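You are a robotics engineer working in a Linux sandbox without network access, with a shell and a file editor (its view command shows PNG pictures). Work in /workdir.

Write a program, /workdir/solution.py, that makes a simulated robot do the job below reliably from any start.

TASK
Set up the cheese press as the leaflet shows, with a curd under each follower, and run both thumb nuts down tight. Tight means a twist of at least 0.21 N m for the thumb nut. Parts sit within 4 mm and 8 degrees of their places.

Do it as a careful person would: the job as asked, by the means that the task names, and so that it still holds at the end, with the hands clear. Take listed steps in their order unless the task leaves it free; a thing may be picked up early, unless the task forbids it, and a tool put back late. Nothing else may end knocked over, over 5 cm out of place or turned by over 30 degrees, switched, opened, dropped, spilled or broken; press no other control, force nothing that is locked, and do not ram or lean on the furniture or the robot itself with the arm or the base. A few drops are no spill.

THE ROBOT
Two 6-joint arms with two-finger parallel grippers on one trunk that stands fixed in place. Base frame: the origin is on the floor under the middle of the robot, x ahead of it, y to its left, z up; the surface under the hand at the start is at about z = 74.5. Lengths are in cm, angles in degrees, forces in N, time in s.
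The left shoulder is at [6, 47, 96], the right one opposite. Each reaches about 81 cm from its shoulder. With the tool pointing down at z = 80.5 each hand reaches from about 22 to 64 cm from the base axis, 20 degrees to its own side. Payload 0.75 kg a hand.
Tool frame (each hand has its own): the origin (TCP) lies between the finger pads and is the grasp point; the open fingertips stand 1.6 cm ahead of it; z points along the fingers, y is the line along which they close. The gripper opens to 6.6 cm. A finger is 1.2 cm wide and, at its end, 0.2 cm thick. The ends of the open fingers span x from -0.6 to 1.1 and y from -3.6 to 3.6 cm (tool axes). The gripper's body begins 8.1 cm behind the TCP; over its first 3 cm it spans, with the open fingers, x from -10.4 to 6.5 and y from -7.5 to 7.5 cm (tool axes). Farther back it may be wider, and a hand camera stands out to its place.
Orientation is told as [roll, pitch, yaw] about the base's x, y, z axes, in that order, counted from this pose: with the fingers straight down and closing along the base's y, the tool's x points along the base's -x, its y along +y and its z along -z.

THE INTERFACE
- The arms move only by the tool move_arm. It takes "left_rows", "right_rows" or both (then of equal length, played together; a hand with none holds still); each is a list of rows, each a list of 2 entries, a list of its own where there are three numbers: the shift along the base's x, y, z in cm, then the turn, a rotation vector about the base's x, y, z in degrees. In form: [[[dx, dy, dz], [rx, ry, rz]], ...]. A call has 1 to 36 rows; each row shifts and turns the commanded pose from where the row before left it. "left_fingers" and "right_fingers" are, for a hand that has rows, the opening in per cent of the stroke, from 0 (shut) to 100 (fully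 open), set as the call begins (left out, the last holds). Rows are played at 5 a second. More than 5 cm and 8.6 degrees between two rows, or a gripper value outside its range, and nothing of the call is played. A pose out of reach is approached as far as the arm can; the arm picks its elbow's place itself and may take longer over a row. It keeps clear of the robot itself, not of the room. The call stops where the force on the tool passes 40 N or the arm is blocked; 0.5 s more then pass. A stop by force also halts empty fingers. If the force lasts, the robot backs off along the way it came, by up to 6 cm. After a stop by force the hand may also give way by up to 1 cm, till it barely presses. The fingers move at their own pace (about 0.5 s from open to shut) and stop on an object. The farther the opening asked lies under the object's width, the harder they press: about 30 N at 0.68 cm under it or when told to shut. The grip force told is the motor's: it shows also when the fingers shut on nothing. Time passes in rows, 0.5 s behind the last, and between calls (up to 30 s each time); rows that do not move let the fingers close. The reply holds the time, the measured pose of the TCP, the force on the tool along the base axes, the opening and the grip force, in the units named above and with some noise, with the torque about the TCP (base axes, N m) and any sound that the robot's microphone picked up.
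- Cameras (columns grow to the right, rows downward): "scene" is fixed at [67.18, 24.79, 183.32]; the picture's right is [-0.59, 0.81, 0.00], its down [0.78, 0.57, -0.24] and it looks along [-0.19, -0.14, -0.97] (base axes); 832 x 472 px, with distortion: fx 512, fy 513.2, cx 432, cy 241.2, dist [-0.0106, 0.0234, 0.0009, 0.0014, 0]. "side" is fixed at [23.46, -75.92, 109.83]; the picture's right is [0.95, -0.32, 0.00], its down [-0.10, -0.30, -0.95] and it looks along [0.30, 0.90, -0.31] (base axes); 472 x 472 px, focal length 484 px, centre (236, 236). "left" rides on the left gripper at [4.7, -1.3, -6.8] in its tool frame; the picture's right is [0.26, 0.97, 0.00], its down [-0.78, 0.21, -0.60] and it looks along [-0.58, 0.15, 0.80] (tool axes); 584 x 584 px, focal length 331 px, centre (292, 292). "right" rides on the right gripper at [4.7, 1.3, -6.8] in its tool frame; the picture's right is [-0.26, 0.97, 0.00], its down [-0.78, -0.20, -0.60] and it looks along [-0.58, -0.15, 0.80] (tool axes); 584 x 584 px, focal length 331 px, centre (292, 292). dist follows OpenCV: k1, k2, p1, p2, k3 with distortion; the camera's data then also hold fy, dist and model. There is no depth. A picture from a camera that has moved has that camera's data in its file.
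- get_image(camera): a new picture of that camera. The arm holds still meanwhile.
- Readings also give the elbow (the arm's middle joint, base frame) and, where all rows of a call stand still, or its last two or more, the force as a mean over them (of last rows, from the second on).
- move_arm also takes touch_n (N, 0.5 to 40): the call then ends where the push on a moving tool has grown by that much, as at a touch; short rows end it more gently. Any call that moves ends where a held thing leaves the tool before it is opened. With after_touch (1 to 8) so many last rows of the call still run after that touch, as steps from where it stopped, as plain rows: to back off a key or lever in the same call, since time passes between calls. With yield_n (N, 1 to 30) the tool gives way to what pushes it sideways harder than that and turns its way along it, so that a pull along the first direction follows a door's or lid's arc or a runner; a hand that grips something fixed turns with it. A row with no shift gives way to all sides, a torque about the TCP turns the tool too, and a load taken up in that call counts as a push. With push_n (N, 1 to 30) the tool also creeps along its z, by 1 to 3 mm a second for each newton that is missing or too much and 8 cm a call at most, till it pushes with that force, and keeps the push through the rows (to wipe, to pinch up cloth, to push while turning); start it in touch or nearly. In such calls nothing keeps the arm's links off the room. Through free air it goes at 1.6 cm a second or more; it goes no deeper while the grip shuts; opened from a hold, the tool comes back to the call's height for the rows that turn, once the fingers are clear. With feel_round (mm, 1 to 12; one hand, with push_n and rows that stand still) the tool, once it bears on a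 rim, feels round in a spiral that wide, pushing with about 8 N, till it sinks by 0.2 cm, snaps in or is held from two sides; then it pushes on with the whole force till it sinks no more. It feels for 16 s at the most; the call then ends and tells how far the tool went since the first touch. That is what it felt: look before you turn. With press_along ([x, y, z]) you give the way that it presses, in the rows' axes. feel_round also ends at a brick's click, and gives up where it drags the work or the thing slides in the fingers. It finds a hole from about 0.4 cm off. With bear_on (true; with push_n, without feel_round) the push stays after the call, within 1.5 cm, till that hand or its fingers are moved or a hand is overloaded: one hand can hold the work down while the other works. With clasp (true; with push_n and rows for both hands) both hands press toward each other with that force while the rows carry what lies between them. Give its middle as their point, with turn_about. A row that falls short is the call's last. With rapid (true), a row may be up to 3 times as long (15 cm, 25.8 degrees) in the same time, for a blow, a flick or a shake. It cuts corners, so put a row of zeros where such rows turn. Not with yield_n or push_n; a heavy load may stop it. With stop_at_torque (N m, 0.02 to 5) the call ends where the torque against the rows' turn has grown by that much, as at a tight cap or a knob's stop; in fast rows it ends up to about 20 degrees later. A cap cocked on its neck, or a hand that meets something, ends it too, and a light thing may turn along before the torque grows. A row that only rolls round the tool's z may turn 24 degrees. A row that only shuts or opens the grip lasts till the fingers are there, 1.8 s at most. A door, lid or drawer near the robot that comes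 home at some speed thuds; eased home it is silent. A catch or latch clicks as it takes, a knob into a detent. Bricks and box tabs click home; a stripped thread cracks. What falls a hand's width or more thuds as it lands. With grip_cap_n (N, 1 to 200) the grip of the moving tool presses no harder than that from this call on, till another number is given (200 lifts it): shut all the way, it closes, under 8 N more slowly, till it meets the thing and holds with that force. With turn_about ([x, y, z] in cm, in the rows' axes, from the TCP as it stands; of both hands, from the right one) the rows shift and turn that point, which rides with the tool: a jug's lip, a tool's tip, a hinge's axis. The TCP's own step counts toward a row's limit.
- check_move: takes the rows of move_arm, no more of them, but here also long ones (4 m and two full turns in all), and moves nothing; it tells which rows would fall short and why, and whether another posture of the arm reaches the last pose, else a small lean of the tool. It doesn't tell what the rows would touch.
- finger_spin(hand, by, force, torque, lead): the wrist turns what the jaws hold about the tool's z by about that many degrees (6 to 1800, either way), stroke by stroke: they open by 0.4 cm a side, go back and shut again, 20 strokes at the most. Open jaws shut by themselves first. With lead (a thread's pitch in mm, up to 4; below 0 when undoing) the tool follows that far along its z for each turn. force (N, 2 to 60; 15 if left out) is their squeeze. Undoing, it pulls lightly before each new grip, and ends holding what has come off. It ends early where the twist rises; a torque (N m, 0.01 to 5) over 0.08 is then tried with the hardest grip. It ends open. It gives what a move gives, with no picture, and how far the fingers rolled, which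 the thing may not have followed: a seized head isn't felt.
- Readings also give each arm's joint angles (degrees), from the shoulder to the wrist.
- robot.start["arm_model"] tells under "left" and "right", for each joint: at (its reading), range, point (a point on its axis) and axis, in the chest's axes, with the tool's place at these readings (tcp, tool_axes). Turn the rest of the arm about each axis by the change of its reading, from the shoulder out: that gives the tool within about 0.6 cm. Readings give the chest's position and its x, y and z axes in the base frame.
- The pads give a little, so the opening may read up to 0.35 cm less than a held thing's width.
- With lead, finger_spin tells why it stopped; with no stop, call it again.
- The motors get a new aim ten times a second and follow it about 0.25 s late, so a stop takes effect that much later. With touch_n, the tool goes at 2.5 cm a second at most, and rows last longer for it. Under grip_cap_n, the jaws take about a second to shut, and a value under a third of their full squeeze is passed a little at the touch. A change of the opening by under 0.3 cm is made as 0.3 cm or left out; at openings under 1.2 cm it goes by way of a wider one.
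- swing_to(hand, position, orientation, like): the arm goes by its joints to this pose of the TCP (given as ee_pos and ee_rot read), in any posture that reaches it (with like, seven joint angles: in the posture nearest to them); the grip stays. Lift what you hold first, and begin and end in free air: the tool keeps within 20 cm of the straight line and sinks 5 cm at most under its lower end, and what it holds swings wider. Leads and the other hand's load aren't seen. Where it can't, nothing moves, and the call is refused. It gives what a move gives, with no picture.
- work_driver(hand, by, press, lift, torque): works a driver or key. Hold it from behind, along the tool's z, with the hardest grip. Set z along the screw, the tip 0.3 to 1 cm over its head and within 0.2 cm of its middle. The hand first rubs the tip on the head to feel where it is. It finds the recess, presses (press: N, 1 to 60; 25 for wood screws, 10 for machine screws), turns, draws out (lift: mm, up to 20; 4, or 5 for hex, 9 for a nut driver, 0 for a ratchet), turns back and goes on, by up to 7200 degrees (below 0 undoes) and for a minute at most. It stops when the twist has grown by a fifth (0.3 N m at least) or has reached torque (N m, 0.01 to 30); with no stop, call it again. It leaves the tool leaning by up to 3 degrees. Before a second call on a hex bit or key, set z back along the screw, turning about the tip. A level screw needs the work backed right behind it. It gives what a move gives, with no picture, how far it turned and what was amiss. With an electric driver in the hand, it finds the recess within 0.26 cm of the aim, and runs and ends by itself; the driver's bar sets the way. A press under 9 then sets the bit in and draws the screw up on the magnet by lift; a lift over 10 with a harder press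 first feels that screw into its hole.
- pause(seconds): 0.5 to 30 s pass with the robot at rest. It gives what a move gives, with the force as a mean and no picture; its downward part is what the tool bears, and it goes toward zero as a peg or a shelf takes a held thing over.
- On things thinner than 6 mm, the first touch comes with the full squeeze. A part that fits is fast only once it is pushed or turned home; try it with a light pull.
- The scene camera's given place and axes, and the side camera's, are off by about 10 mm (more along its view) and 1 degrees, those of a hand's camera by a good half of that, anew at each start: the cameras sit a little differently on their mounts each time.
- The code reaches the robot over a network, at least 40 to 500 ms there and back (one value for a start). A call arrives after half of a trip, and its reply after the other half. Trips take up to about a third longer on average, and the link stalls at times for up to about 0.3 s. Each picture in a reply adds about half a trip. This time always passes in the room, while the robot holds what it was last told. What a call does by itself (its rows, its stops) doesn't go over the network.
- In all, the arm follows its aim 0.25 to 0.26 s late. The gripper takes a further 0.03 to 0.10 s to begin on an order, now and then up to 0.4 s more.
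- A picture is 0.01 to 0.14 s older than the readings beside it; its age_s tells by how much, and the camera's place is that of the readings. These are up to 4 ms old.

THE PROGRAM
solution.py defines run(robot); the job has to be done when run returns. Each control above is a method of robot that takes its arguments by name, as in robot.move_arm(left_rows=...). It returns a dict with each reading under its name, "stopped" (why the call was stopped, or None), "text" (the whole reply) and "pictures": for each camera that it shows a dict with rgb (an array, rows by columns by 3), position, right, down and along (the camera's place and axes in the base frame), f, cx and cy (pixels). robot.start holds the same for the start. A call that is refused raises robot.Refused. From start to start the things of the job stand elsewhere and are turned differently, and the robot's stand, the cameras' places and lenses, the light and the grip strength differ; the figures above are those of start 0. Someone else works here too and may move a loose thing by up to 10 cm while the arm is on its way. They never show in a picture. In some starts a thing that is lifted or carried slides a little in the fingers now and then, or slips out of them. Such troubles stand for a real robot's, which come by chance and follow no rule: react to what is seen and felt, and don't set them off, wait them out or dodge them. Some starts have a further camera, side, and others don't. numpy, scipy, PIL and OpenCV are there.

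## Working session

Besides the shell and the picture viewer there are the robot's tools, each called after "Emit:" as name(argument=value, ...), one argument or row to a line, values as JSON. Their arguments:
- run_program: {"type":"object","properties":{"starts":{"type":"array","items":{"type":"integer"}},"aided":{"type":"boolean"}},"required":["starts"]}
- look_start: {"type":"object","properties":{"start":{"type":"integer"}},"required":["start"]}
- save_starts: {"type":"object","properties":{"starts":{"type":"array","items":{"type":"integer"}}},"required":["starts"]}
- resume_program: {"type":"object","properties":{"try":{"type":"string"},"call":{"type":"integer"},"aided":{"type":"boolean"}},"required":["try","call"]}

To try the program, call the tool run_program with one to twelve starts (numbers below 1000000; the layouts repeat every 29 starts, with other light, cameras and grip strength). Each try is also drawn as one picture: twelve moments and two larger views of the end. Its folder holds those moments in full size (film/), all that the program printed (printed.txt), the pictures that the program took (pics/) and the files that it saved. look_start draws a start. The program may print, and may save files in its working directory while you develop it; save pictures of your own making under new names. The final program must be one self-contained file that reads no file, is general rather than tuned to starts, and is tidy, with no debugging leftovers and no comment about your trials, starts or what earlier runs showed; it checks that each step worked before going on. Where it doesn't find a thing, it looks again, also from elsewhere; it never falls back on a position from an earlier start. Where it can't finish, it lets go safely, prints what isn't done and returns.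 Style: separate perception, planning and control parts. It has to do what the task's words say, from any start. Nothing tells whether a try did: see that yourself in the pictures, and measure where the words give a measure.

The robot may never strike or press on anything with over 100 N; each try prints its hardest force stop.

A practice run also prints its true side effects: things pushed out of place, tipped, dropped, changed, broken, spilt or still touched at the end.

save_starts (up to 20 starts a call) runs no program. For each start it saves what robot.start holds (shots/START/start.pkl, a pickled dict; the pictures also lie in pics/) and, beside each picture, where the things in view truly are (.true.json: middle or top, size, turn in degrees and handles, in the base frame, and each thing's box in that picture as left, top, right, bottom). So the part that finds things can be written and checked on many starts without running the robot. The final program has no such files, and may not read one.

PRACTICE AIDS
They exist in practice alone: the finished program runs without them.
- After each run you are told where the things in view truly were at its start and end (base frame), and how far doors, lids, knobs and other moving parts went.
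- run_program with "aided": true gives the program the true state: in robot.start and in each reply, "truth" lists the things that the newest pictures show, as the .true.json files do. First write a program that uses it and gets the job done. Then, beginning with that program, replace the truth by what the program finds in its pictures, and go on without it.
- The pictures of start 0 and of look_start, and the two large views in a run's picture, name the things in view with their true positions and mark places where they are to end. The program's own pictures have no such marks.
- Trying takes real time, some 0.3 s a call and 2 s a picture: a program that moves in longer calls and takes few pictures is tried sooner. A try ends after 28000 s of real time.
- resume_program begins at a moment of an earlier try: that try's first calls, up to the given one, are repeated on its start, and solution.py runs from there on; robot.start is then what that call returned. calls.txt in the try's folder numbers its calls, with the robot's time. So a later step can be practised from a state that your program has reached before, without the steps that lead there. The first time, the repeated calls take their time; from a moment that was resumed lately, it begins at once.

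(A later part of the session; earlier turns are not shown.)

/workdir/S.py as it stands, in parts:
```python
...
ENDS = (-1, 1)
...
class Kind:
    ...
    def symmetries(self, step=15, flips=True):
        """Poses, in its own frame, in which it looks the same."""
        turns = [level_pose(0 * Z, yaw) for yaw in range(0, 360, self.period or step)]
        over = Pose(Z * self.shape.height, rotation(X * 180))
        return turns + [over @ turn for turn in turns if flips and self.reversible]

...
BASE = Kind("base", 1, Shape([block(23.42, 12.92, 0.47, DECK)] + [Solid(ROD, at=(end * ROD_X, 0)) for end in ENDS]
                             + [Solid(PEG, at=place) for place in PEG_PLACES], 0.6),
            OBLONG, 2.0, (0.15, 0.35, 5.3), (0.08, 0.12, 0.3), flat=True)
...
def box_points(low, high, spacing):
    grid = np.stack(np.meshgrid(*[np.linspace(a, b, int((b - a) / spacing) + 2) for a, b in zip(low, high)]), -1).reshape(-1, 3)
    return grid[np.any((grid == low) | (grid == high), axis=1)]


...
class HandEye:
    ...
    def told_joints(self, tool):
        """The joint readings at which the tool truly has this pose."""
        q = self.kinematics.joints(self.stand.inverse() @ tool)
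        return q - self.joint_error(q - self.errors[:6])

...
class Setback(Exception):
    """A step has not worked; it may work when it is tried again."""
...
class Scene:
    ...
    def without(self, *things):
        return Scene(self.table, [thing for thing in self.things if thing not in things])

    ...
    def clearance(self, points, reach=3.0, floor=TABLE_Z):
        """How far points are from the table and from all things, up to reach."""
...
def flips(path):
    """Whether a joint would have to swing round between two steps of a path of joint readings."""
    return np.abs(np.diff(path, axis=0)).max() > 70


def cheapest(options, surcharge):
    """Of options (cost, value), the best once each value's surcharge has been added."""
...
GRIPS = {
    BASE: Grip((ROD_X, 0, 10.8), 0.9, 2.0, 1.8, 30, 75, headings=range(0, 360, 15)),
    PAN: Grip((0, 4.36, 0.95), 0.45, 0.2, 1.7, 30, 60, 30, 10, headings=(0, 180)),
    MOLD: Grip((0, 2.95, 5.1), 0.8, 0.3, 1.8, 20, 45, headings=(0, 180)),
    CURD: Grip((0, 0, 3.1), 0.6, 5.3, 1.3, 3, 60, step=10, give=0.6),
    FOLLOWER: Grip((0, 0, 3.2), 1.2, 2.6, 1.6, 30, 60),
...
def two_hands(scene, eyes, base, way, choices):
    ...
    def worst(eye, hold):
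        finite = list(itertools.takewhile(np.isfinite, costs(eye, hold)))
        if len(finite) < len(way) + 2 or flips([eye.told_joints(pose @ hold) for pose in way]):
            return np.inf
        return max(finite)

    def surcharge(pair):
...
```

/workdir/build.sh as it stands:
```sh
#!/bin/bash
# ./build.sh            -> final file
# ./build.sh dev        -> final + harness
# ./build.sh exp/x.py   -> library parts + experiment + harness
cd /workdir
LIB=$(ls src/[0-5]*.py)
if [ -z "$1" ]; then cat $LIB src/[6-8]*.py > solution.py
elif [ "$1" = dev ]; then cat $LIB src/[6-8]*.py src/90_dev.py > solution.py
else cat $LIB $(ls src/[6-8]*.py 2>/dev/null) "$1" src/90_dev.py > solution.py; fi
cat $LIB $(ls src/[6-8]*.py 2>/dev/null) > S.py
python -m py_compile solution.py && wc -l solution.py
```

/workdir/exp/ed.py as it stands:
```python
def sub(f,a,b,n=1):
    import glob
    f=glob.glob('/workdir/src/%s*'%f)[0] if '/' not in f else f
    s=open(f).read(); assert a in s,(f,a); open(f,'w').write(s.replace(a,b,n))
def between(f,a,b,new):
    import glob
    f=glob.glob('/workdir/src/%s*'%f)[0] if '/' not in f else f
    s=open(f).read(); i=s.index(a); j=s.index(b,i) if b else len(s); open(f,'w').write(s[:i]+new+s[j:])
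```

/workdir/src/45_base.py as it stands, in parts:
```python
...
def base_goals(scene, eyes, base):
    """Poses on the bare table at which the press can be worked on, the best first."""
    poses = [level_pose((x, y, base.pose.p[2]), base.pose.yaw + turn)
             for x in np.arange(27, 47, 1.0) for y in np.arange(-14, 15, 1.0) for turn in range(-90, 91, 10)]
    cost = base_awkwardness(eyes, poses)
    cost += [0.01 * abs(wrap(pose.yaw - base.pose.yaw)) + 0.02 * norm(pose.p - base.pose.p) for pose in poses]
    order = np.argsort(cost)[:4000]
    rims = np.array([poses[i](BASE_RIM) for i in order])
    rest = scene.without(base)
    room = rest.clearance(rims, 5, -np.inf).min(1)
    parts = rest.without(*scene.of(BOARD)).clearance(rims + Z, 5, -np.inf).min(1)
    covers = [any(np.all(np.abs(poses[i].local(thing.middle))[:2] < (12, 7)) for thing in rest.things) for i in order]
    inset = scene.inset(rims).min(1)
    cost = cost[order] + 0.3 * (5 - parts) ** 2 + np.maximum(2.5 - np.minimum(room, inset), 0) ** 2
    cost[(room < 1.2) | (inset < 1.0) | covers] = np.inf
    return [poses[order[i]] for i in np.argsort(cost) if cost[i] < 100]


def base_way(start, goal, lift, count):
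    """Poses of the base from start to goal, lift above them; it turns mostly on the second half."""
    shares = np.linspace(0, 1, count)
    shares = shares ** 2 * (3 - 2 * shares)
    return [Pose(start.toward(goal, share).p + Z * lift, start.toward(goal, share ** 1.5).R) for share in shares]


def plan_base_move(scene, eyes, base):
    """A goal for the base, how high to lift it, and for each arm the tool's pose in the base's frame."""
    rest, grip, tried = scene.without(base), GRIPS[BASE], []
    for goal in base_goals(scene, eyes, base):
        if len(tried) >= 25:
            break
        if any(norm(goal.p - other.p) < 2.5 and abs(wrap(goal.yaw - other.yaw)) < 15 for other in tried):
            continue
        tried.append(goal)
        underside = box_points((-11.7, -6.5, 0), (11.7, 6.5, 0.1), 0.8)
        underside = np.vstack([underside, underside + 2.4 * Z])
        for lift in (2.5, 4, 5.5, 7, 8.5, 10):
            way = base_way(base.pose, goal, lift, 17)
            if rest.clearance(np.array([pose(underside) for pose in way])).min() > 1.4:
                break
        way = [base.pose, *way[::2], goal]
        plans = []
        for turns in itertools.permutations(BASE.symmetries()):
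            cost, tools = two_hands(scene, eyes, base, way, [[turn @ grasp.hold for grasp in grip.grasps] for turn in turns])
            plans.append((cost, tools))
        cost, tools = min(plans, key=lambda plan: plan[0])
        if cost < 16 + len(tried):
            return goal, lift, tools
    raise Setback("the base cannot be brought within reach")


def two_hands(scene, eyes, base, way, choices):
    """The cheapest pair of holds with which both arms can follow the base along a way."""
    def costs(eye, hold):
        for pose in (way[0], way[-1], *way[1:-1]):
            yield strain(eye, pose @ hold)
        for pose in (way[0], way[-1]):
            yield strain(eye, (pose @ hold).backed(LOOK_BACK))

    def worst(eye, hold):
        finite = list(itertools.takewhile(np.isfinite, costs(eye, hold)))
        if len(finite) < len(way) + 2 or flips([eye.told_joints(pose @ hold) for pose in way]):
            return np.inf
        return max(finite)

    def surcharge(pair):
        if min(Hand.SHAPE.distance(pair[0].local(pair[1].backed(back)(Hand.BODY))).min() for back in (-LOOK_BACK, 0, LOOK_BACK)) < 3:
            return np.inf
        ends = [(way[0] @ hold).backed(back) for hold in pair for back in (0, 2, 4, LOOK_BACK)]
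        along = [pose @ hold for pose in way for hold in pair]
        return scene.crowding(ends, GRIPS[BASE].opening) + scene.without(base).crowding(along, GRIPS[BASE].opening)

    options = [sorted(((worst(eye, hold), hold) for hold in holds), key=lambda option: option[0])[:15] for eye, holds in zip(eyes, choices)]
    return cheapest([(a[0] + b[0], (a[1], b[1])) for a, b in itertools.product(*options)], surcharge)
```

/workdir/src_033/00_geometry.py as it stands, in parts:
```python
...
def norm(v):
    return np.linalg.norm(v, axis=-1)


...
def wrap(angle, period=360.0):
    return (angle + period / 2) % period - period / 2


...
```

```bash
cd /workdir && cat src/60_skills.py
```

```text
class Worker:
    """Carries out plans with the rig, checks them by eye and keeps the scene up to date."""

    def __init__(self, rig, scene, press):
        self.rig, self.scene, self.press = rig, scene, press
        self.base_heights = {}

    def arm_of(self, eye):
        return self.rig.arms[self.rig.eyes.index(eye)]

    def surroundings(self, arm, *but):
        """All that may be in an arm's way or in its camera's: the things and the other hand."""
        hands = [Thing(GRIPPER, other.tool) for other in self.rig.arms if other is not arm]
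        return Scene(self.scene.table, self.scene.without(*but).things + hands)

    def travel(self, arm, goal, **options):
        load = arm.hold.local(arm.load.shape.skin[::len(arm.load.shape.skin) // 150 + 1]) if arm.load else ()
        route = plan_route(self.surroundings(arm, arm.load), arm.eye, arm.told, arm.eye.told_joints(goal), arm.opening, load)
        self.rig.play({arm: arm.through(route, 2.6 if arm.load else 3.6)}, **options)

    def park(self, arm):
        rest = rest_pose(arm.kinematics)
        if norm(arm.tool.p - rest.p) > 4:
            self.travel(arm, rest)

    def sight(self, arm, thing, views, guess, need, fixed=False):
        """The pose in which an arm's views show a thing."""
        kind = SQUEEZED_CURD if thing is arm.load and thing.kind is CURD else thing.kind
        pose = refit(kind, guess, views, self.surroundings(arm, thing, arm.load).things, need, fixed)
        if not pose:
            raise Setback(f"the {kind.name} is not {'in the fingers' if thing is arm.load else 'where it was'}")
        return pose

    def measure(self, arm, thing, views, doubt=0.6, need=SEEN, fixed=False):
        thing.pose = self.sight(arm, thing, views, Guess.resting(thing, doubt), need, fixed)

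    def measure_base(self, arm, views, doubt=0.6, need=GLIMPSED):
        """Measures the base anew. Each arm has it at a slightly different height, and starts from its own."""
        press, base = self.press, self.press.base
        press.move_to(Pose([*base.pose.p[:2], self.base_heights.get(arm, base.pose.p[2])], base.pose.R))
        press.move_to(self.sight(arm, base, views, Guess.resting(base, doubt), need))
        self.base_heights[arm] = base.pose.p[2]

    def measure_load(self, arm, view):
        """Sees how the load lies in the fingers."""
        arm.load.pose = self.sight(arm, arm.load, [view], Guess.held(arm.load, arm.tool), GLIMPSED)
        arm.hold = arm.load.pose.inverse() @ arm.tool
        view.held = [Thing(arm.load.kind, arm.load.pose)]

    def measure_seat(self, arm, seat, views, doubt=0.6):
        if seat.host:
            self.measure_base(arm, views, doubt)
        if seat.host and seat.host.host:
            self.measure(arm, seat.host.part, views, doubt, GLIMPSED, fixed=True)

    def measure_nut(self, arm, nut, views):
        """Measures a nut that has been turned: it sinks, may lag behind the fingers and may drag the press a little."""
        guess = Guess(nut.pose, (0.4, 0.45, 0.15), (1, 1, 12), NUT.shape.middle, arm.tool.R)
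        seen = self.sight(arm, nut, views, guess, GLIMPSED, fixed=True)
        self.press.drag(nut.pose.p, seen.p)
        nut.pose = seen

    def reach(self, take):
        """Brings the open fingers round a thing, looking at it twice on the way."""
        arm, grip, planned = self.arm_of(take.eye), GRIPS[take.thing.kind], take.tool
        self.rig.fingers([arm], Hand.OPEN)
        self.travel(arm, take.tool.backed(LOOK_BACK))
        views = [self.rig.look(arm)]
        if take.thing in self.press.parts():
            self.measure_base(arm, views)
        self.measure(arm, take.thing, views)
        if span(planned, take.tool) > 2 or norm(planned.p - take.tool.p) > 0.8:
            raise Surprise(f"the {take.thing.kind.name} has been moved")
        self.rig.move(arm, take.tool.backed(3.0))
        views.append(self.rig.look(arm))
        self.measure(arm, take.thing, views, 0.3)
        self.sight(arm, take.thing, views[1:], Guess.resting(take.thing, 0.3), GLIMPSED, fixed=True)
        self.rig.fingers([arm], grip.opening)
        tips = np.array([(Hand.PAD_X, end * grip.width / 2, Hand.TIP) for end in ENDS])
        self.rig.move(arm, take.tool.backed(1.6), 1.0)
        self.rig.settle(arm, take.tool.backed(1.6), tips, 0.15)
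        self.rig.move(arm, take.tool.shifted(-0.05 * Z), 0.6, free=False)
        for _ in range(3):
            if norm(arm.tool(tips) - take.tool(tips)).max() > 0.25:
                self.rig.play({arm: [arm.told + arm.nudge(take.tool, tips)]}, free=False)
        off = take.tool.local(arm.tool(tips)) - tips
        if norm(off[:, :2]).max() > 0.5 or not -0.5 < off[:, 2].mean() < 0.9:
            raise Surprise(f"the fingers do not get round the {take.thing.kind.name}")

    def clench(self, arms, kind):
        grip = GRIPS[kind]
        self.rig.fingers(arms, 0, grip.force)
        for _ in range(3):
            if not grip.give and all(arm.opening < grip.width + 0.1 for arm in arms):
                break
            self.rig.call("pause", seconds=0.5)
        if not all(self.grips(arm, kind) for arm in arms):
            raise Setback(f"the fingers have missed the {kind.name}")

    @staticmethod
    def grips(arm, kind):
        """Whether the fingers stand as they do on a part of this kind."""
        grip = GRIPS[kind]
        return max(grip.width - grip.give - 0.6, 0.1) < arm.opening < grip.width - grip.give + 0.5

    def pick(self, take):
        """Takes a thing up and returns the take as it has turned out."""
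        arm, thing = self.arm_of(take.eye), take.thing
        self.reach(take)
        self.clench([arm], thing.kind)
        thing.pose = thing.pose @ take.turn
        off_centre = arm.tool.local(thing.pose(GRIPS[thing.kind].point * (0, 1, 1) + X * take.hold.p[0]))[1]
        arm.load, arm.hold = thing, thing.pose.inverse() @ arm.tool.shifted(off_centre * arm.tool.R[:, 1])
        self.lift_clear(arm)
        self.measure_load(arm, self.rig.look(arm))
        return Take(0, arm.eye, thing, Pose(), arm.hold, take.risk)

    def lift(self, arm, height):
        goal = arm.tool.shifted(height * Z)
        for _ in range(3):
            if goal.p[2] - arm.tool.p[2] > 0.6:
                self.rig.move(arm, goal, 0.8)

    def lift_clear(self, arm):
        """Lifts the load straight up, till it is out of whatever it stands on or in."""
        for _ in range(4):
            self.lift(arm, 2.2)
            if min(map(arm.load.gap, self.scene.without(arm.load).things)) > 0.4:
                break

    def put(self, carry):
        """Brings the load into its seat, lets it go and sees where it has come to rest."""
        arm, seat, thing = self.arm_of(carry.take.eye), carry.seat, carry.take.thing

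        def tool(height):
            return (seat.pose @ carry.turn).shifted(Z * height) @ arm.hold

        self.travel(arm, tool(seat.entry + HOVER))
        if seat.host:
            self.thread(arm, seat, tool)
        if seat.host and thing.kind is NUT:
            seat.run = min(Arm.ROLL_END - arm.told[5], 270)
            self.rig.roll(arm, seat.run, 0)
        else:
            self.lower(arm, tool, seat.release(arm.hold))
        if seat.host and thing.kind is PAN:
            self.jiggle(arm, seat.pose)
        rest = seat.pose @ carry.turn
        if not seat.host:
            rest = rest.shifted((thing.middle - rest(thing.shape.middle)) * (1, 1, 0))
        thing.pose = Pose(rest.p, thing.pose.R if seat.host and thing.kind is NUT else rest.R)
        self.let_go([arm], thing.kind)
        self.rig.move(arm, arm.tool.backed(LOOK_BACK), 1.3)
        self.rig.fingers([arm], Hand.OPEN)
        views = [self.rig.look(arm)]
        self.measure_seat(arm, seat, views, 0.4)
        self.measure(arm, thing, views)

    def put_aside(self, thing):
        """Takes a thing out of the way, to a free spot."""
        takes = find_takes(self.scene, self.rig.eyes, thing)
        if not takes:
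            raise Setback(f"a {thing.kind.name} lies in the way and cannot be taken")
        take = min(takes, key=lambda take: take.cost)
        self.clear_way_for(take.eye)
        self.put(plan_set_down(self.scene, self.pick(take)))

    def lower(self, arm, tool, height):
        """Brings the load down to a height above its seat; tool gives the tool's pose for such a height."""
        for _ in range(3):
            above = arm.tool.p[2] - tool(height).p[2]
            if above > 0.35:
                self.rig.move(arm, tool(height - 0.1), 0.7, free=False)
            elif height > 0 and above < -0.25:
                self.rig.press(arm, above - 0.1)

    def jiggle(self, arm, place):
        """Works the load to and fro and toward the hand, so that no side of it stays up on the edge of its place."""
        along, across = place.R[:, 0], place.R[:, 1] * np.sign(place.local(arm.tool.p)[1])
        shifts = (0.2 * across, 0.2 * across + 0.35 * along, 0.2 * across - 0.35 * along, 0.45 * across, 0 * across)
        stations = [arm.eye.told_joints(arm.tool.shifted(shift - 0.15 * Z)) for shift in shifts]
        self.rig.play({arm: [q for q in stations for _ in range(3)]}, free=False)

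    def thread(self, arm, seat, tool):
        """Gets the load started in the mouth of its seat; tool gives the tool's pose for a height above the seat."""
        def enters(beyond):
            self.rig.press(arm, arm.tool.p[2] - tool(seat.entry - depth).p[2] + beyond)
            return is_in()

        def is_in():
            return arm.tool.p[2] < tool(seat.entry - 0.7 * depth + 0.18).p[2]

        depth = min(seat.entry - seat.release(arm.hold), 1.2)
        for aside in (0, 0, 0.12, -0.12):
            self.aim(arm, seat, tool, aside)
            if enters(0.3):
                return
            if enters(0.8):
                self.measure_load(arm, self.rig.look(arm))
                if is_in() and norm((arm.load.middle - seat.pose.p)[:2]) < 0.7:
                    return
            self.lift(arm, tool(seat.entry + HOVER).p[2] - arm.tool.p[2])
        raise Setback(f"the {seat.kind.name} does not go into its place")

    def aim(self, arm, seat, tool, aside):
        """Brings the load from its hover to just above the mouth of its seat, aside along the line of sight.

        The bar hides the rods from the camera, so it is first held beside them.
        """
        views, stations = [], [(HOVER, 0, 0.6), (0.9, 0, 0.3)]
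        beside = -4.5 * np.sign(arm.eye.mount.p[1]) * unit(arm.tool.R[:, 1] * (1, 1, 0))
        if seat.kind is BAR and np.isfinite(strain(arm.eye, arm.tool.shifted(beside))):
            stations.insert(0, (HOVER, beside, 0.6))
        for height, shift, doubt in stations:
            goal = tool(seat.entry + height).shifted(shift)
            if span(arm.tool, goal) > 1:
                self.rig.move(arm, goal, 1.0)
            views.append(self.rig.look(arm))
            self.measure_load(arm, views[-1])
            self.measure_seat(arm, seat, views, doubt)
        ends = ENDS if seat.kind.period == OBLONG else (0,)
        mouth = arm.hold.local([X * end * 0.82 * seat.kind.shape.radius for end in ends])
        goal = tool(seat.entry).shifted(aside * unit((arm.tool.p - views[-1].camera.p) * (1, 1, 0)))
        above = arm.eye.tool(arm.eye.told_joints(goal) - 0.45 * Arm.SHOULDER)
        self.rig.move(arm, above, 1.0)
        self.rig.settle(arm, above, mouth, 0.05)

    def let_go(self, arms, kind):
        for arm in arms:
            arm.load = None
        self.rig.fingers(arms, GRIPS[kind].width + RELEASE)

    def tighten(self, seat):
        """Runs a nut down onto its spring, stroke by stroke, and returns the twist that it then bears."""
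        nut = seat.part
        nut.pose = level_pose(nut.pose.p, nut.pose.yaw)
        take = plan_turning(self.rig.eyes, nut)
        arm = self.clear_way_for(take.eye)
        self.reach(take)
        resists = seat.run > NUT_RUN - 250
        for _ in range(24):
            twist = self.twist_home(arm, nut) if resists else 0
            if twist > TIGHT:
                break
            resists = self.stroke(arm, seat)
            self.follow_nut(arm, nut, take.hold)
        self.rig.move(arm, arm.tool.backed(LOOK_BACK), 1.3)
        self.rig.fingers([arm], Hand.OPEN)
        views = [self.rig.look(arm)]
        self.measure_base(arm, views, 1.0)
        self.measure_nut(arm, nut, views)
        if twist <= TIGHT or nut.pose.p[2] > seat.pose.p[2] - NUT_TRAVEL + 0.4:
            raise Setback("the thumb nut does not run down")
        return twist

    def stroke(self, arm, seat):
        """Turns a nut with a grip that can slip, slowly near the end of its run, and tells whether it has resisted."""
        nut, opening = seat.part, GRIPS[NUT].opening
        most, pace = (270, 23.5) if seat.run < NUT_RUN - 550 else (135, 4)
        self.rig.roll(arm, -45 * max(0, np.ceil((arm.told[5] + most - Arm.ROLL_END) / 45)), opening)
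        start = arm.told[5]
        self.rig.roll(arm, most, 0, 12, pace, stop_at_torque=0.1)
        stopped = self.rig.reply["stopped"]
        if not stopped and not self.grips(arm, NUT):
            raise Setback("the fingers have missed the thumb nut")
        self.rig.fingers([arm], opening)
        nut.pose, seat.run = screwed(nut.pose, arm.told[5] - start), seat.run + arm.told[5] - start
        if stopped:
            self.rig.anchor(arm)
        return bool(stopped)

    def follow_nut(self, arm, nut, hold):
        """Keeps the open fingers round a nut that is being turned."""
        self.measure_nut(arm, nut, [self.rig.look(arm)])
        goal = Pose(nut.pose.p + hold.p, swing(arm.tool.axis, -Z) @ arm.tool.R)
        for _ in range(2):
            if norm(goal.p - arm.tool.p) > 0.2:
                self.rig.play({arm: [arm.told + arm.nudge(goal, np.zeros((1, 3)))]}, free=False)

    def twist_home(self, arm, nut):
        """Turns a nut on in small steps with the hardest grip. Returns the greatest twist beyond the wrist's friction."""
        opening = GRIPS[NUT].opening
        self.rig.roll(arm, -45 * (arm.told[5] > Arm.ROLL_END - 70) - 3, opening)
        friction, twist, greatest, start = max(self.rig.roll(arm, 3, opening), 0.04), 0, 0, arm.told[5]
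        while greatest < 1.5 * TIGHT and arm.kinematics.joints(arm.command)[5] < start + 40:
            twist = self.rig.roll(arm, np.clip(8 * (1.7 * TIGHT - twist), 0.7, 2), 0) - friction
            greatest = max(greatest, twist)
        self.rig.fingers([arm], opening)
        nut.pose = screwed(nut.pose, arm.told[5] - start)
        return greatest if greatest > 1.25 * TIGHT else 0

    def clear_way_for(self, eye):
        """Parks the other arm and returns the one with this eye."""
        for arm in self.rig.arms:
            if arm.eye is not eye:
                self.park(arm)
        return self.arm_of(eye)

    def withdraw(self, arm):
        """Opens a hand that stands among the things, and backs it out or raises it."""
        def hemmed_in():
            return self.surroundings(arm).clearance(arm.tool(Hand.points(arm.opening)[0])).min() < 2.5

        if hemmed_in():
            self.rig.fingers([arm], arm.opening + RELEASE)
        for _ in range(4):
            goals = [goal for goal in (arm.tool.backed(3), arm.tool.shifted(3 * Z)) if np.isfinite(strain(arm.eye, goal))]
            if goals and hemmed_in():
                self.rig.move(arm, goals[0], 1.0, free=False)

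    def let_down(self, arm):
        """Lowers a load where it is, onto whatever is under it, and lets it go."""
        points = np.vstack([arm.load.pose(arm.load.shape.skin), arm.tool(Hand.points(arm.opening)[0])])
        around = self.surroundings(arm, arm.load)
        fall = next(fall for fall in itertools.count(0, 0.3) if around.clearance(points - fall * Z).min() < 0.3)
        try:
            self.rig.move(arm, arm.tool.shifted(-fall * Z), 1.0, free=False)
        finally:
            self.let_go([arm], arm.load.kind)

    def free_hands(self, anywhere=False):
        """Gets the hands out of the work, and sets down what they still hold: at a free spot, or anywhere."""
        for arm in self.rig.arms:
            if arm.load and anywhere:
                self.let_down(arm)
            elif arm.load and self.grips(arm, arm.load.kind):
                self.lift_clear(arm)
                self.put(plan_set_down(self.scene, Take(0, arm.eye, arm.load, Pose(), arm.hold, 0)))
            self.scene.things, arm.load = self.scene.without(arm.load).things, None
            self.withdraw(arm)
        for arm in self.rig.arms:
            self.park(arm)
        self.rig.fingers(self.rig.arms, Hand.OPEN)

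    def pull_base(self, take, pull):
        """Slides the base over the table by one collar."""
        arm, base = self.clear_way_for(take.eye), self.press.base
        self.reach(take)
        self.clench([arm], BASE)
        start = arm.tool
        try:
            self.rig.move(arm, start.shifted(pull), 0.7, free=False)
        finally:
            base.pose = base.pose.shifted((arm.tool.p - start.p) * (1, 1, 0))
            self.let_go([arm], BASE)
        self.leave_base([arm])
        self.park(arm)

    def move_base(self):
        """Lifts the base by its collars with both hands to where both can work on it."""
        base, arms = self.press.base, self.rig.arms
        goal, lift, holds = plan_base_move(self.scene, self.rig.eyes, base)
        for arm, hold in zip(arms, holds):
            self.reach(Take(0, arm.eye, base, Pose(), hold, 0))
        self.clench(arms, BASE)
        start = level_pose(base.pose.p, base.pose.yaw)
        holds = [start.inverse() @ arm.tool for arm in arms]

        def follow(poses, free=True):
            self.rig.play({arm: [arm.eye.told_joints(pose @ hold) for pose in poses] for arm, hold in zip(arms, holds)}, free)

        try:
            for rows in (6, 2):
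                follow([start.shifted(Z * lift * (1 - (rows - 2) / 4 * (1 - share))) for share in eased(rows)])
            follow(base_way(start, goal, lift, int(span(start, goal) / 1.4) + 8)[1:])
        finally:
            now = (arms[0].tool @ holds[0].inverse()).toward(arms[1].tool @ holds[1].inverse(), 0.5)
            base.pose = level_pose([*now.p[:2], start.p[2]], now.yaw)
            follow([base.pose.shifted(Z * (lift - (lift + 0.5) * share)) for share in eased(2 * lift)
                    if lift - (lift + 0.5) * share < now.p[2] - start.p[2]] or [base.pose], free=False)
            self.let_go(arms, BASE)
        self.leave_base(arms)

    def leave_base(self, arms):
        """Backs hands away from the base, and sees where it now stands."""
        self.rig.play({arm: arm.line(arm.tool.backed(LOOK_BACK), 1.3) for arm in arms})
        self.rig.fingers(arms, Hand.OPEN)
        for arm in arms:
            self.measure_base(arm, [self.rig.look(arm)], 1.0, SEEN)
```

```bash
cd /workdir && cat src/90_dev.py; cat exp/f3.py; cat exp/sum.sh exp/ctx.sh
```

```text
# ---------------- practice harness (not part of the final program) ----------------
import pickle as _pickle, time as _time, traceback as _tb, os as _os, glob as _glob, copy as _copy
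np.set_printoptions(precision=2, suppress=True, linewidth=200)
_LOGF = open("dev.txt", "w")
def dbg(*a): print(*a, file=_LOGF, flush=True)
class _Spy:
    def __init__(s, robot): s._r = robot; s.start = robot.start; s.Refused = robot.Refused; s.log = []; s.truth = robot.start.get("truth"); s.time = robot.start.get("time", 0); s.pics = 0; s.offset = 0
    def _strip(s, o):
        d = dict(o); d["pictures"] = {c: {k: v for k, v in p.items() if k != "rgb"} for c, p in o.get("pictures", {}).items()}
        return d
    def __getattr__(s, name):
        f = getattr(s._r, name)
        def call(**k):
            try: o = f(**k)
            except s.Refused as e: dbg("REFUSED", name, e); raise
            s.log.append((name, k, s._strip(o)))
            if o.get("truth"): s.truth = o["truth"]
            s.time = o.get("time", s.time)
            extra = {a: b for a, b in o.items() if not a.startswith(("left_", "right_", "chest", "left joints", "right joints")) and a not in ("text", "time", "pictures", "truth", "stopped", "taken", "stops so far") and not a.startswith("stopped")}
            if o.get("stopped") or extra: dbg("  !call", len(s.log), name, "t", s.time, "stopped:", (o.get("stopped") or "")[:90], extra or "")
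            return o
        return call
def _registry():
    reg = {k: v for k, v in globals().items() if isinstance(v, (Kind, type)) and not k.startswith("_")}
    reg.update({k + ".shape": v.shape for k, v in reg.items() if isinstance(v, Kind)}); reg["SPY"] = SPY; reg["REFUSED"] = SPY.Refused
    return reg
def _dump(obj, name):
    ids = {id(v): k for k, v in _registry().items() if getattr(v, "__module__", "") != "builtins" and (not isinstance(v, type) or v.__module__ == Pose.__module__) or k == "REFUSED"}
    class P(_pickle.Pickler):
        def persistent_id(s, o): return ids.get(id(o))
    with open(name, "wb") as f: P(f).dump(obj)
def _load(name):
    reg = _registry()
    class U(_pickle.Unpickler):
        def persistent_load(s, k): return reg[k]
    return U(open(name, "rb")).load()
def _wrap(owner, name, after=None, before=None):
    f = owner[name] if isinstance(owner, dict) else getattr(owner, name)
    def g(*a, **k):
        memo = before(*a, **k) if before else None
        r = f(*a, **k)
        if after: after(r, memo, *a, **k)
        return r
    owner.__setitem__(name, g) if isinstance(owner, dict) else setattr(owner, name, g)
def _tag(): return "[%d %.0fs]" % (len(SPY.log), SPY.time)
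_FITS = []
def _light(v): w = _copy.copy(v); w.rgb = None; return w
_CAND = []
def _refit_after(r, memo, kind, guess, views, others, need, fixed=False):
    pose = r or guess.pose; m = kind.shape.middle
    sup = max([s for p, s in _CAND if p is r] or [s for p, s in _CAND]); k = [p is r for p, s in _CAND].index(True) if r else -1
    dbg("    fit#%d %-9s n%d sup %.2f k%d/%d moved %s turned %s tilt %.1f at %s%s" % (len(_FITS), kind.name, len(views), sup, k, len(_CAND), pose(m) - guess.pose(m), rotation_vector(pose.R @ guess.pose.R.T).round(1), pose.tilt, pose(m), "" if r else " FAILED"))
    _FITS.append((kind, guess.pose, pose, [_light(v) for v in views], [_copy.copy(o) for o in others], guess, (need, fixed)))
def _look_after(view, memo, rig, arm): SPY.pics += 1; view.index = len(SPY.log)
def _settle_after(r, memo, rig, arm, goal, points, tolerance):
    dbg("    settle %s: %d calls, miss %.2f -> %.2f off %s rot %s" % (arm.hand, len(SPY.log) - memo[0], memo[1], norm(arm.miss(arm.told, goal, points)[:-3]), (arm.tool(points) - goal(points)).mean(0), rotation_vector(arm.tool.R @ goal.R.T).round(1)))
_PLAYS = []
def _play_after(r, memo, rig, paths, free=True, **o):
    for arm, path in paths.items():
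        _PLAYS.append((arm.hand, free, bool(arm.load), memo[arm.hand][0], path, memo[arm.hand][1], arm.told, len(SPY.log)))
        t = arm.eye.tool(path[-1])
        if not free or norm(arm.tool.p - t.p) > 0.45: dbg("    play %s %s rows %d free %s at %s off %s F %s" % (_tag(), arm.hand, len(path), free, arm.tool.p, arm.tool.p - t.p, rig.reply.get(arm.hand + "_contact_force")))
def _step_before(job, *a):
    job.calls = SPY.offset + len(SPY.log)
    _dump(job, "ck_%d.pkl" % job.calls); dbg("checkpoint", job.calls, "time", SPY.time, "cpu %.0f" % _time.process_time())
def _bearings_after(r, memo, job):
    for t in job.worker.scene.things: dbg("  %-14s %s yaw %.0f tilt %.0f sup %.2f" % (t.kind.name, t.middle, t.pose.yaw, t.pose.tilt, getattr(t, "support", 0)))
    dbg("  table", job.worker.scene.table.min_bound, job.worker.scene.table.max_bound)
    for e in job.rig.eyes: dbg("  errors", e.errors)
def _hold(t): return "%s lean %.0f roll %.0f p %s" % (t.thing.kind.name, 180 - t.hold.tilt, np.degrees(np.arcsin(t.hold.R[2, 1])), t.hold.p)
_G = globals()
_wrap(_G, "candidates", lambda r, *a: _CAND.__setitem__(slice(None), r))
_wrap(_G, "refit", _refit_after)
_wrap(_G, "calibrate", lambda r, m, views: (dbg("calibrate", r), _dump([_light(v) for v in views], "survey_%d.pkl" % len(SPY.log))))
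_wrap(Rig, "look", _look_after)
_wrap(Rig, "play", _play_after, lambda rig, paths, *a, **k: {arm.hand: (arm.told, arm.commands(p)[1]) for arm, p in paths.items()})
_wrap(Rig, "settle", _settle_after, lambda rig, arm, goal, points, tolerance: (len(SPY.log), norm(arm.miss(arm.told, goal, points)[:-3])))
_wrap(Worker, "reach", before=lambda w, t: dbg(_tag(), "REACH", w.arm_of(t.eye).hand, _hold(t), "cost %.1f tool tilt %.0f" % (t.cost, 180 - t.tool.tilt)))
_wrap(Worker, "clench", lambda r, m, w, arms, kind: dbg("    width", [(a.opening, w.rig.reply[a.hand + "_finger_force"]) for a in arms]))
_wrap(Worker, "put", lambda r, m, w, c: dbg("    PUT off", c.seat.pose.local(c.take.thing.pose.p), "tilt %.1f" % c.take.thing.pose.tilt), lambda w, c: dbg(_tag(), "PUT", _hold(c.take), "to", c.seat.pose.p, "" if c.seat.host else "RELAY", "cost %.1f" % c.cost))
_wrap(Job, "next_step", before=_step_before)
_wrap(Job, "get_bearings", _bearings_after); _wrap(Job, "take_stock", _bearings_after, _step_before)
_wrap(Rig, "roll", lambda r, m, rig, arm, by, opening, *a, **k: dbg("    roll %.1f open %.1f -> j6 %.1f twist %.2f w %.2f F %s" % (by, opening, arm.told[5], r, arm.opening, rig.reply[arm.hand + "_contact_force"])))
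_wrap(Worker, "tighten", lambda r, m, w, s: dbg("    TIGHT %.2f off" % r, s.pose.local(s.part.pose.p)), lambda w, s: dbg(_tag(), "TIGHTEN"))
_wrap(_G, "identify", lambda r, m, kind, pose, *a: dbg("    identify", kind.name, pose.p, "->", r and "%s %.2f" % (r.middle, r.support)))
def _setback_init(s, text): Exception.__init__(s, text); dbg(_tag(), "SETBACK", text); _save()
Setback.__init__ = _setback_init
def _save(): _pickle.dump((SPY._strip(SPY.start), SPY.log), open("log.pkl", "wb")); _dump(_FITS, "fits.pkl"); _dump(_PLAYS, "plays.pkl")
def _resumed(robot):
    for line in open("/workdir/resume.txt").read().split():
        for ck in _glob.glob("/workdir/runs/%s/ck_*.pkl" % line):
            job = _load(ck)
            if -0.06 < robot.start["time"] - job.rig.reply["time"] < 2.5 and all(norm(np.subtract(job.rig.reply[h + "_ee_pos"], robot.start[h + "_ee_pos"])) < 0.4 for h in HANDS):
                dbg("resumed", ck); SPY.offset = job.calls
                for k, v in dict(steps=0, tries=0, turned=[], laps=1).items(): vars(job).setdefault(k, v)
                job.troubles = Setback, robot.Refused, ValueError, RuntimeError; return job
    raise RuntimeError("no checkpoint for time %s" % robot.start.get("time"))
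import sys as _sys, builtins as _b
def print(*a):
    if _sys.exc_info()[0] and not issubclass(_sys.exc_info()[0], Setback): dbg("ERROR", _tb.format_exc()[-1500:])
    _b.print(*a)
View.held = []
_main = _G.get("experiment", lambda job: job.do())
def run(robot):
    global SPY
    SPY = _Spy(robot); t0 = _time.time()
    try: _main(_resumed(robot) if robot.start.get("time", 1) > 0 else Job(SPY))
    except Exception: dbg("\n".join(l for l in _tb.format_exc().splitlines() if "File" in l and " in g" not in l or not l.startswith(" "))); print(_tb.format_exc().splitlines()[-1])
    finally:
        dbg("real s", round(_time.time() - t0), "cpu", round(_time.process_time()), "sim", SPY.time, "pics", SPY.pics)
        _save()
Job.SETBACKS = 5
from pl import *
for s in map(int,sys.argv[1:]) if sys.argv[1:] else range(29):
    sc=make(s); base=sc.of(BASE)[0]; t0=time.time(); pre=''
    p0=base.pose
    for _ in range(3):
        take,pull=plan_pull(sc,eyes,base)
        if take: pre+='PULL %s %s lean %.0f rod %.0f '%('LR'[eyes.index(take.eye)],pull[:2].round(),180-take.tool.tilt,take.tool.p[0]); base.pose=base.pose.shifted(pull)
    try: goal,lift,tools=plan_base_move(sc,eyes,base)
    except Setback as e: print(s,pre,e); continue
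    way=[base.pose]+base_way(base.pose,goal,lift,60)+[goal]
    Q=[np.array([e.told_joints(p@h) for p in way]) for e,h in zip(eyes,tools)]
    print(s,p0.p[:2].round(),'yaw %.0f'%wrap(base.pose.yaw,180),pre,'goal',goal.p[:2],'%.0f'%wrap(goal.yaw,180),'aw %.1f'%base_awkwardness(eyes,[goal])[0],'lift',lift,
      'lean',[round(180-h.tilt) for h in tools],'elbow',[int(q[1,2]) for q in Q],'minq4',[int(q[:,4].min()) for q in Q],'step',[int(np.abs(np.diff(q[1:],axis=0)).max()) for q in Q],all(e.kinematics.allows(x) for e,q in zip(eyes,Q) for x in q),'t%.0f'%(time.time()-t0),flush=True)
#!/bin/bash
# exp/sum.sh RUN : the key lines of each dev.txt
for d in /workdir/runs/$1*; do echo "== $d"; grep -E "SETBACK|REACH|PUT |TIGHT|FAILED|real s|Error|calibrate" $d/dev.txt | sed -E 's/ p \[[^]]*\]//; s/ +/ /g' | cut -c1-${2:-110}; done
#!/bin/bash
# exp/ctx.sh RUN N : N lines before each setback
grep -v "stopped: None" /workdir/runs/$1/dev.txt | grep -B${2:-12} SETBACK | sed -E 's/ +/ /g' | cut -c1-170
```

```bash
cd /workdir && export OMP_NUM_THREADS=1 && PYTHONPATH=exp python - <<'E'
from ed import *
sub('45','''        if len(finite) < len(way) + 2 or flips([eye.told_joints(pose @ hold) for pose in way]):
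            return np.inf
        return max(finite)
''','''        if len(finite) < len(way) + 2:
            return np.inf
        path = np.array([eye.told_joints(pose @ hold) for pose in way])
        return np.inf if flips(path) else max(finite) + (max(0, 48 - path[:, 2].min()) / 9) ** 2
''')
E
./build.sh dev && cd /workdir && timeout 560 python exp/f3.py 4 26 27 25 17 23 2 7 8 9 10 14 28
```

```text
2438 solution.py
4 [52.  6.] yaw -20 PULL L [-12.   0.] lean 0 rod 43  goal [31.  6.] 90 aw 7.1 lift 2.5 lean [0, 30] elbow [90, 23] minq4 [56, 29] step [4, 5] True t3
26 [48.  8.] yaw -50  goal [31.  2.] -90 aw 2.5 lift 2.5 lean [0, 30] elbow [81, 34] minq4 [59, 28] step [4, 4] True t2
27 [52.  9.] yaw -0  goal [31.  4.] 90 aw 4.2 lift 2.5 lean [30, 30] elbow [32, 41] minq4 [34, 48] step [5, 3] True t2
25 [55.  8.] yaw -12 PULL L [-14.  -1.] lean 0 rod 45  goal [33.  1.] 78 aw 3.2 lift 2.5 lean [15, 15] elbow [47, 45] minq4 [63, 56] step [3, 3] True t3
17 [54.  1.] yaw -4 PULL L [-12.   6.] lean 15 rod 44  goal [31.  5.] 86 aw 5.6 lift 2.5 lean [15, 15] elbow [46, 47] minq4 [60, 59] step [3, 3] True t3
23 [50.  8.] yaw -87  goal [31.  2.] -87 aw 2.4 lift 2.5 lean [0, 30] elbow [64, 56] minq4 [59, 37] step [4, 3] True t2
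2 [52.  2.] yaw 8 PULL L [-6.  6.] lean 15 rod 43  goal [31.  1.] 88 aw 2.0 lift 2.5 lean [15, 15] elbow [44, 43] minq4 [59, 57] step [3, 3] True t3
7 [53. -5.] yaw 38 PULL R [-11.   2.] lean 0 rod 46  goal [31.  0.] 88 aw 1.9 lift 2.5 lean [15, 0] elbow [44, 82] minq4 [51, 61] step [3, 3] True t3
8 [52. 11.] yaw -4 PULL L [-9. -4.] lean 0 rod 42  goal [31.  3.] 86 aw 3.3 lift 2.5 lean [15, 15] elbow [45, 47] minq4 [61, 58] step [3, 3] True t3
9 [54.  9.] yaw 2 PULL L [-10.  -1.] lean 0 rod 44  goal [31.  2.] -88 aw 2.5 lift 2.5 lean [15, 15] elbow [48, 47] minq4 [58, 55] step [3, 3] True t2
10 [54. 14.] yaw 26 PULL L [-8. -4.] lean 0 rod 45  goal [31.  5.] -84 aw 5.4 lift 2.5 lean [15, 15] elbow [52, 45] minq4 [43, 59] step [4, 3] True t3
14 [44. 15.] yaw -18 PULL L [-5. -4.] lean 0 rod 35  goal [34.  6.] 62 aw 10.3 lift 2.5 lean [15, 30] elbow [55, 54] minq4 [45, 43] step [3, 3] True t4
28 [52.  0.] yaw -1 PULL L [-8.  7.] lean 15 rod 42  goal [31.  0.] 89 aw 1.9 lift 5.5 lean [30, 30] elbow [65, 69] minq4 [38, 37] step [7, 7] True t3
```

```bash
cd /workdir && export OMP_NUM_THREADS=1 && PYTHONPATH=exp python - <<'E'
from ed import *
sub('45','''    """Poses on the bare table at which the press can be worked on, the best first."""''','''    """Some different poses on the bare table at which the press can be worked on, each after its cost."""''')
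sub('45','for turn in range(-90, 91, 10)]','for turn in range(-120, 121, 10)]')
sub('45','order = np.argsort(cost)[:4000]','order = np.argsort(cost)[:5000]')
sub('45','''    return [poses[order[i]] for i in np.argsort(cost) if cost[i] < 100]
''','''    goals = []
    for i in np.argsort(cost):
        pose = poses[order[i]]
        if cost[i] < 100 and all(norm(pose.p - other.p) > 2.5 or abs(wrap(pose.yaw - other.yaw)) > 15 for _, other in goals):
            goals.append((cost[i], pose))
    return goals[:30]
''')
between('45','def plan_base_move(scene, eyes, base):','def two_hands(','''def plan_base_move(scene, eyes, base):
    """A goal for the base, how high to lift it, and for each arm the tool's pose in the base's frame."""
    underside = box_points((-11.7, -6.5, 0), (11.7, 6.5, 0.1), 0.8)
    underside = np.vstack([underside, underside + 2.4 * Z])
    holds = [[turn @ grasp.hold for grasp in GRIPS[BASE].grasps] for turn in BASE.symmetries()]

    @functools.cache
    def plan(goal):
        for lift in (2.5, 4, 5.5, 7, 8.5, 10):
            way = base_way(base.pose, goal, lift, 17)
            if scene.without(base).clearance(np.array([pose(underside) for pose in way])).min() > 1.4:
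                break
        way = [base.pose, *way[::2], goal]
        cost, tools = min((two_hands(scene, eyes, base, way, holds[::order]) for order in ENDS), key=lambda option: option[0])
        return cost, lift, tools

    goal = cheapest([(2 * cost, goal) for cost, goal in base_goals(scene, eyes, base)], lambda goal: plan(goal)[0])[1]
    if not goal or plan(goal)[0] > 45:
        raise Setback("the base cannot be brought within reach")
    return goal, *plan(goal)[1:]


''')
E
grep -n "def two_hands" src/45_base.py; grep -n "^ENDS\|ENDS =" src/*.py; grep -n "class Pose" -A12 src/00_geometry.py; ./build.sh dev && timeout 560 python exp/f3.py 4 26 27 25 17 23 2 7 8 9 10 14 28
```

```text
93:def two_hands(scene, eyes, base, way, choices):
src/10_shapes.py:152:ENDS = (-1, 1)
69:class Pose:
70-    """A place p and a matrix R whose columns are the axes."""
71-
72-    def __init__(self, p=(0, 0, 0), R=None):
73-        self.p = np.array(p, float)
74-        self.R = np.eye(3) if R is None else R
75-
76-    def __matmul__(self, other):
77-        return Pose(self.p + self.R @ other.p, self.R @ other.R)
78-
79-    def __call__(self, points):
80-        return np.asarray(points) @ self.R.T + self.p
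81-
2439 solution.py
4 [52.  6.] yaw -20 PULL L [-12.   0.] lean 0 rod 43  goal [31.  6.] 90 aw 7.1 lift 2.5 lean [15, 15] elbow [45, 47] minq4 [59, 56] step [3, 4] True t4
26 [48.  8.] yaw -50  goal [31.  2.] -90 aw 2.5 lift 2.5 lean [0, 30] elbow [81, 34] minq4 [59, 28] step [4, 4] True t3
27 [52.  9.] yaw -0  goal [31.  4.] 90 aw 4.2 lift 2.5 lean [30, 30] elbow [32, 41] minq4 [34, 48] step [5, 3] True t3
25 [55.  8.] yaw -12 PULL L [-14.  -1.] lean 0 rod 45  goal [31.  1.] 88 aw 2.0 lift 2.5 lean [15, 15] elbow [47, 45] minq4 [62, 55] step [3, 3] True t3
17 [54.  1.] yaw -4 PULL L [-12.   6.] lean 15 rod 44  goal [32.  4.] -84 aw 4.7 lift 2.5 lean [15, 15] elbow [46, 47] minq4 [61, 59] step [3, 3] True t3
23 [50.  8.] yaw -87  goal [31.  2.] -87 aw 2.4 lift 2.5 lean [0, 30] elbow [64, 56] minq4 [59, 37] step [4, 3] True t2
2 [52.  2.] yaw 8 PULL L [-6.  6.] lean 15 rod 43  goal [31.  1.] 88 aw 2.0 lift 2.5 lean [15, 15] elbow [44, 43] minq4 [59, 57] step [3, 3] True t4
7 [53. -5.] yaw 38 PULL R [-11.   2.] lean 0 rod 46  goal [31.  0.] 88 aw 1.9 lift 2.5 lean [15, 0] elbow [44, 82] minq4 [51, 61] step [3, 3] True t3
8 [52. 11.] yaw -4 PULL L [-9. -4.] lean 0 rod 42  goal [32.  3.] -84 aw 3.6 lift 2.5 lean [15, 15] elbow [45, 47] minq4 [62, 59] step [3, 3] True t4
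9 [54.  9.] yaw 2 PULL L [-10.  -1.] lean 0 rod 44  goal [31.  2.] -88 aw 2.5 lift 2.5 lean [15, 15] elbow [48, 47] minq4 [58, 55] step [3, 3] True t4
10 [54. 14.] yaw 26 PULL L [-8. -4.] lean 0 rod 45  goal [31.  5.] -84 aw 5.4 lift 2.5 lean [15, 15] elbow [52, 45] minq4 [43, 59] step [4, 3] True t3
14 [44. 15.] yaw -18 PULL L [-5. -4.] lean 0 rod 35  goal [30.  7.] -88 aw 8.2 lift 2.5 lean [15, 30] elbow [55, 53] minq4 [46, 38] step [4, 4] True t3
28 [52.  0.] yaw -1 PULL L [-8.  7.] lean 15 rod 42  goal [31.  0.] 89 aw 1.9 lift 5.5 lean [30, 30] elbow [65, 69] minq4 [38, 37] step [7, 7] True t3
```

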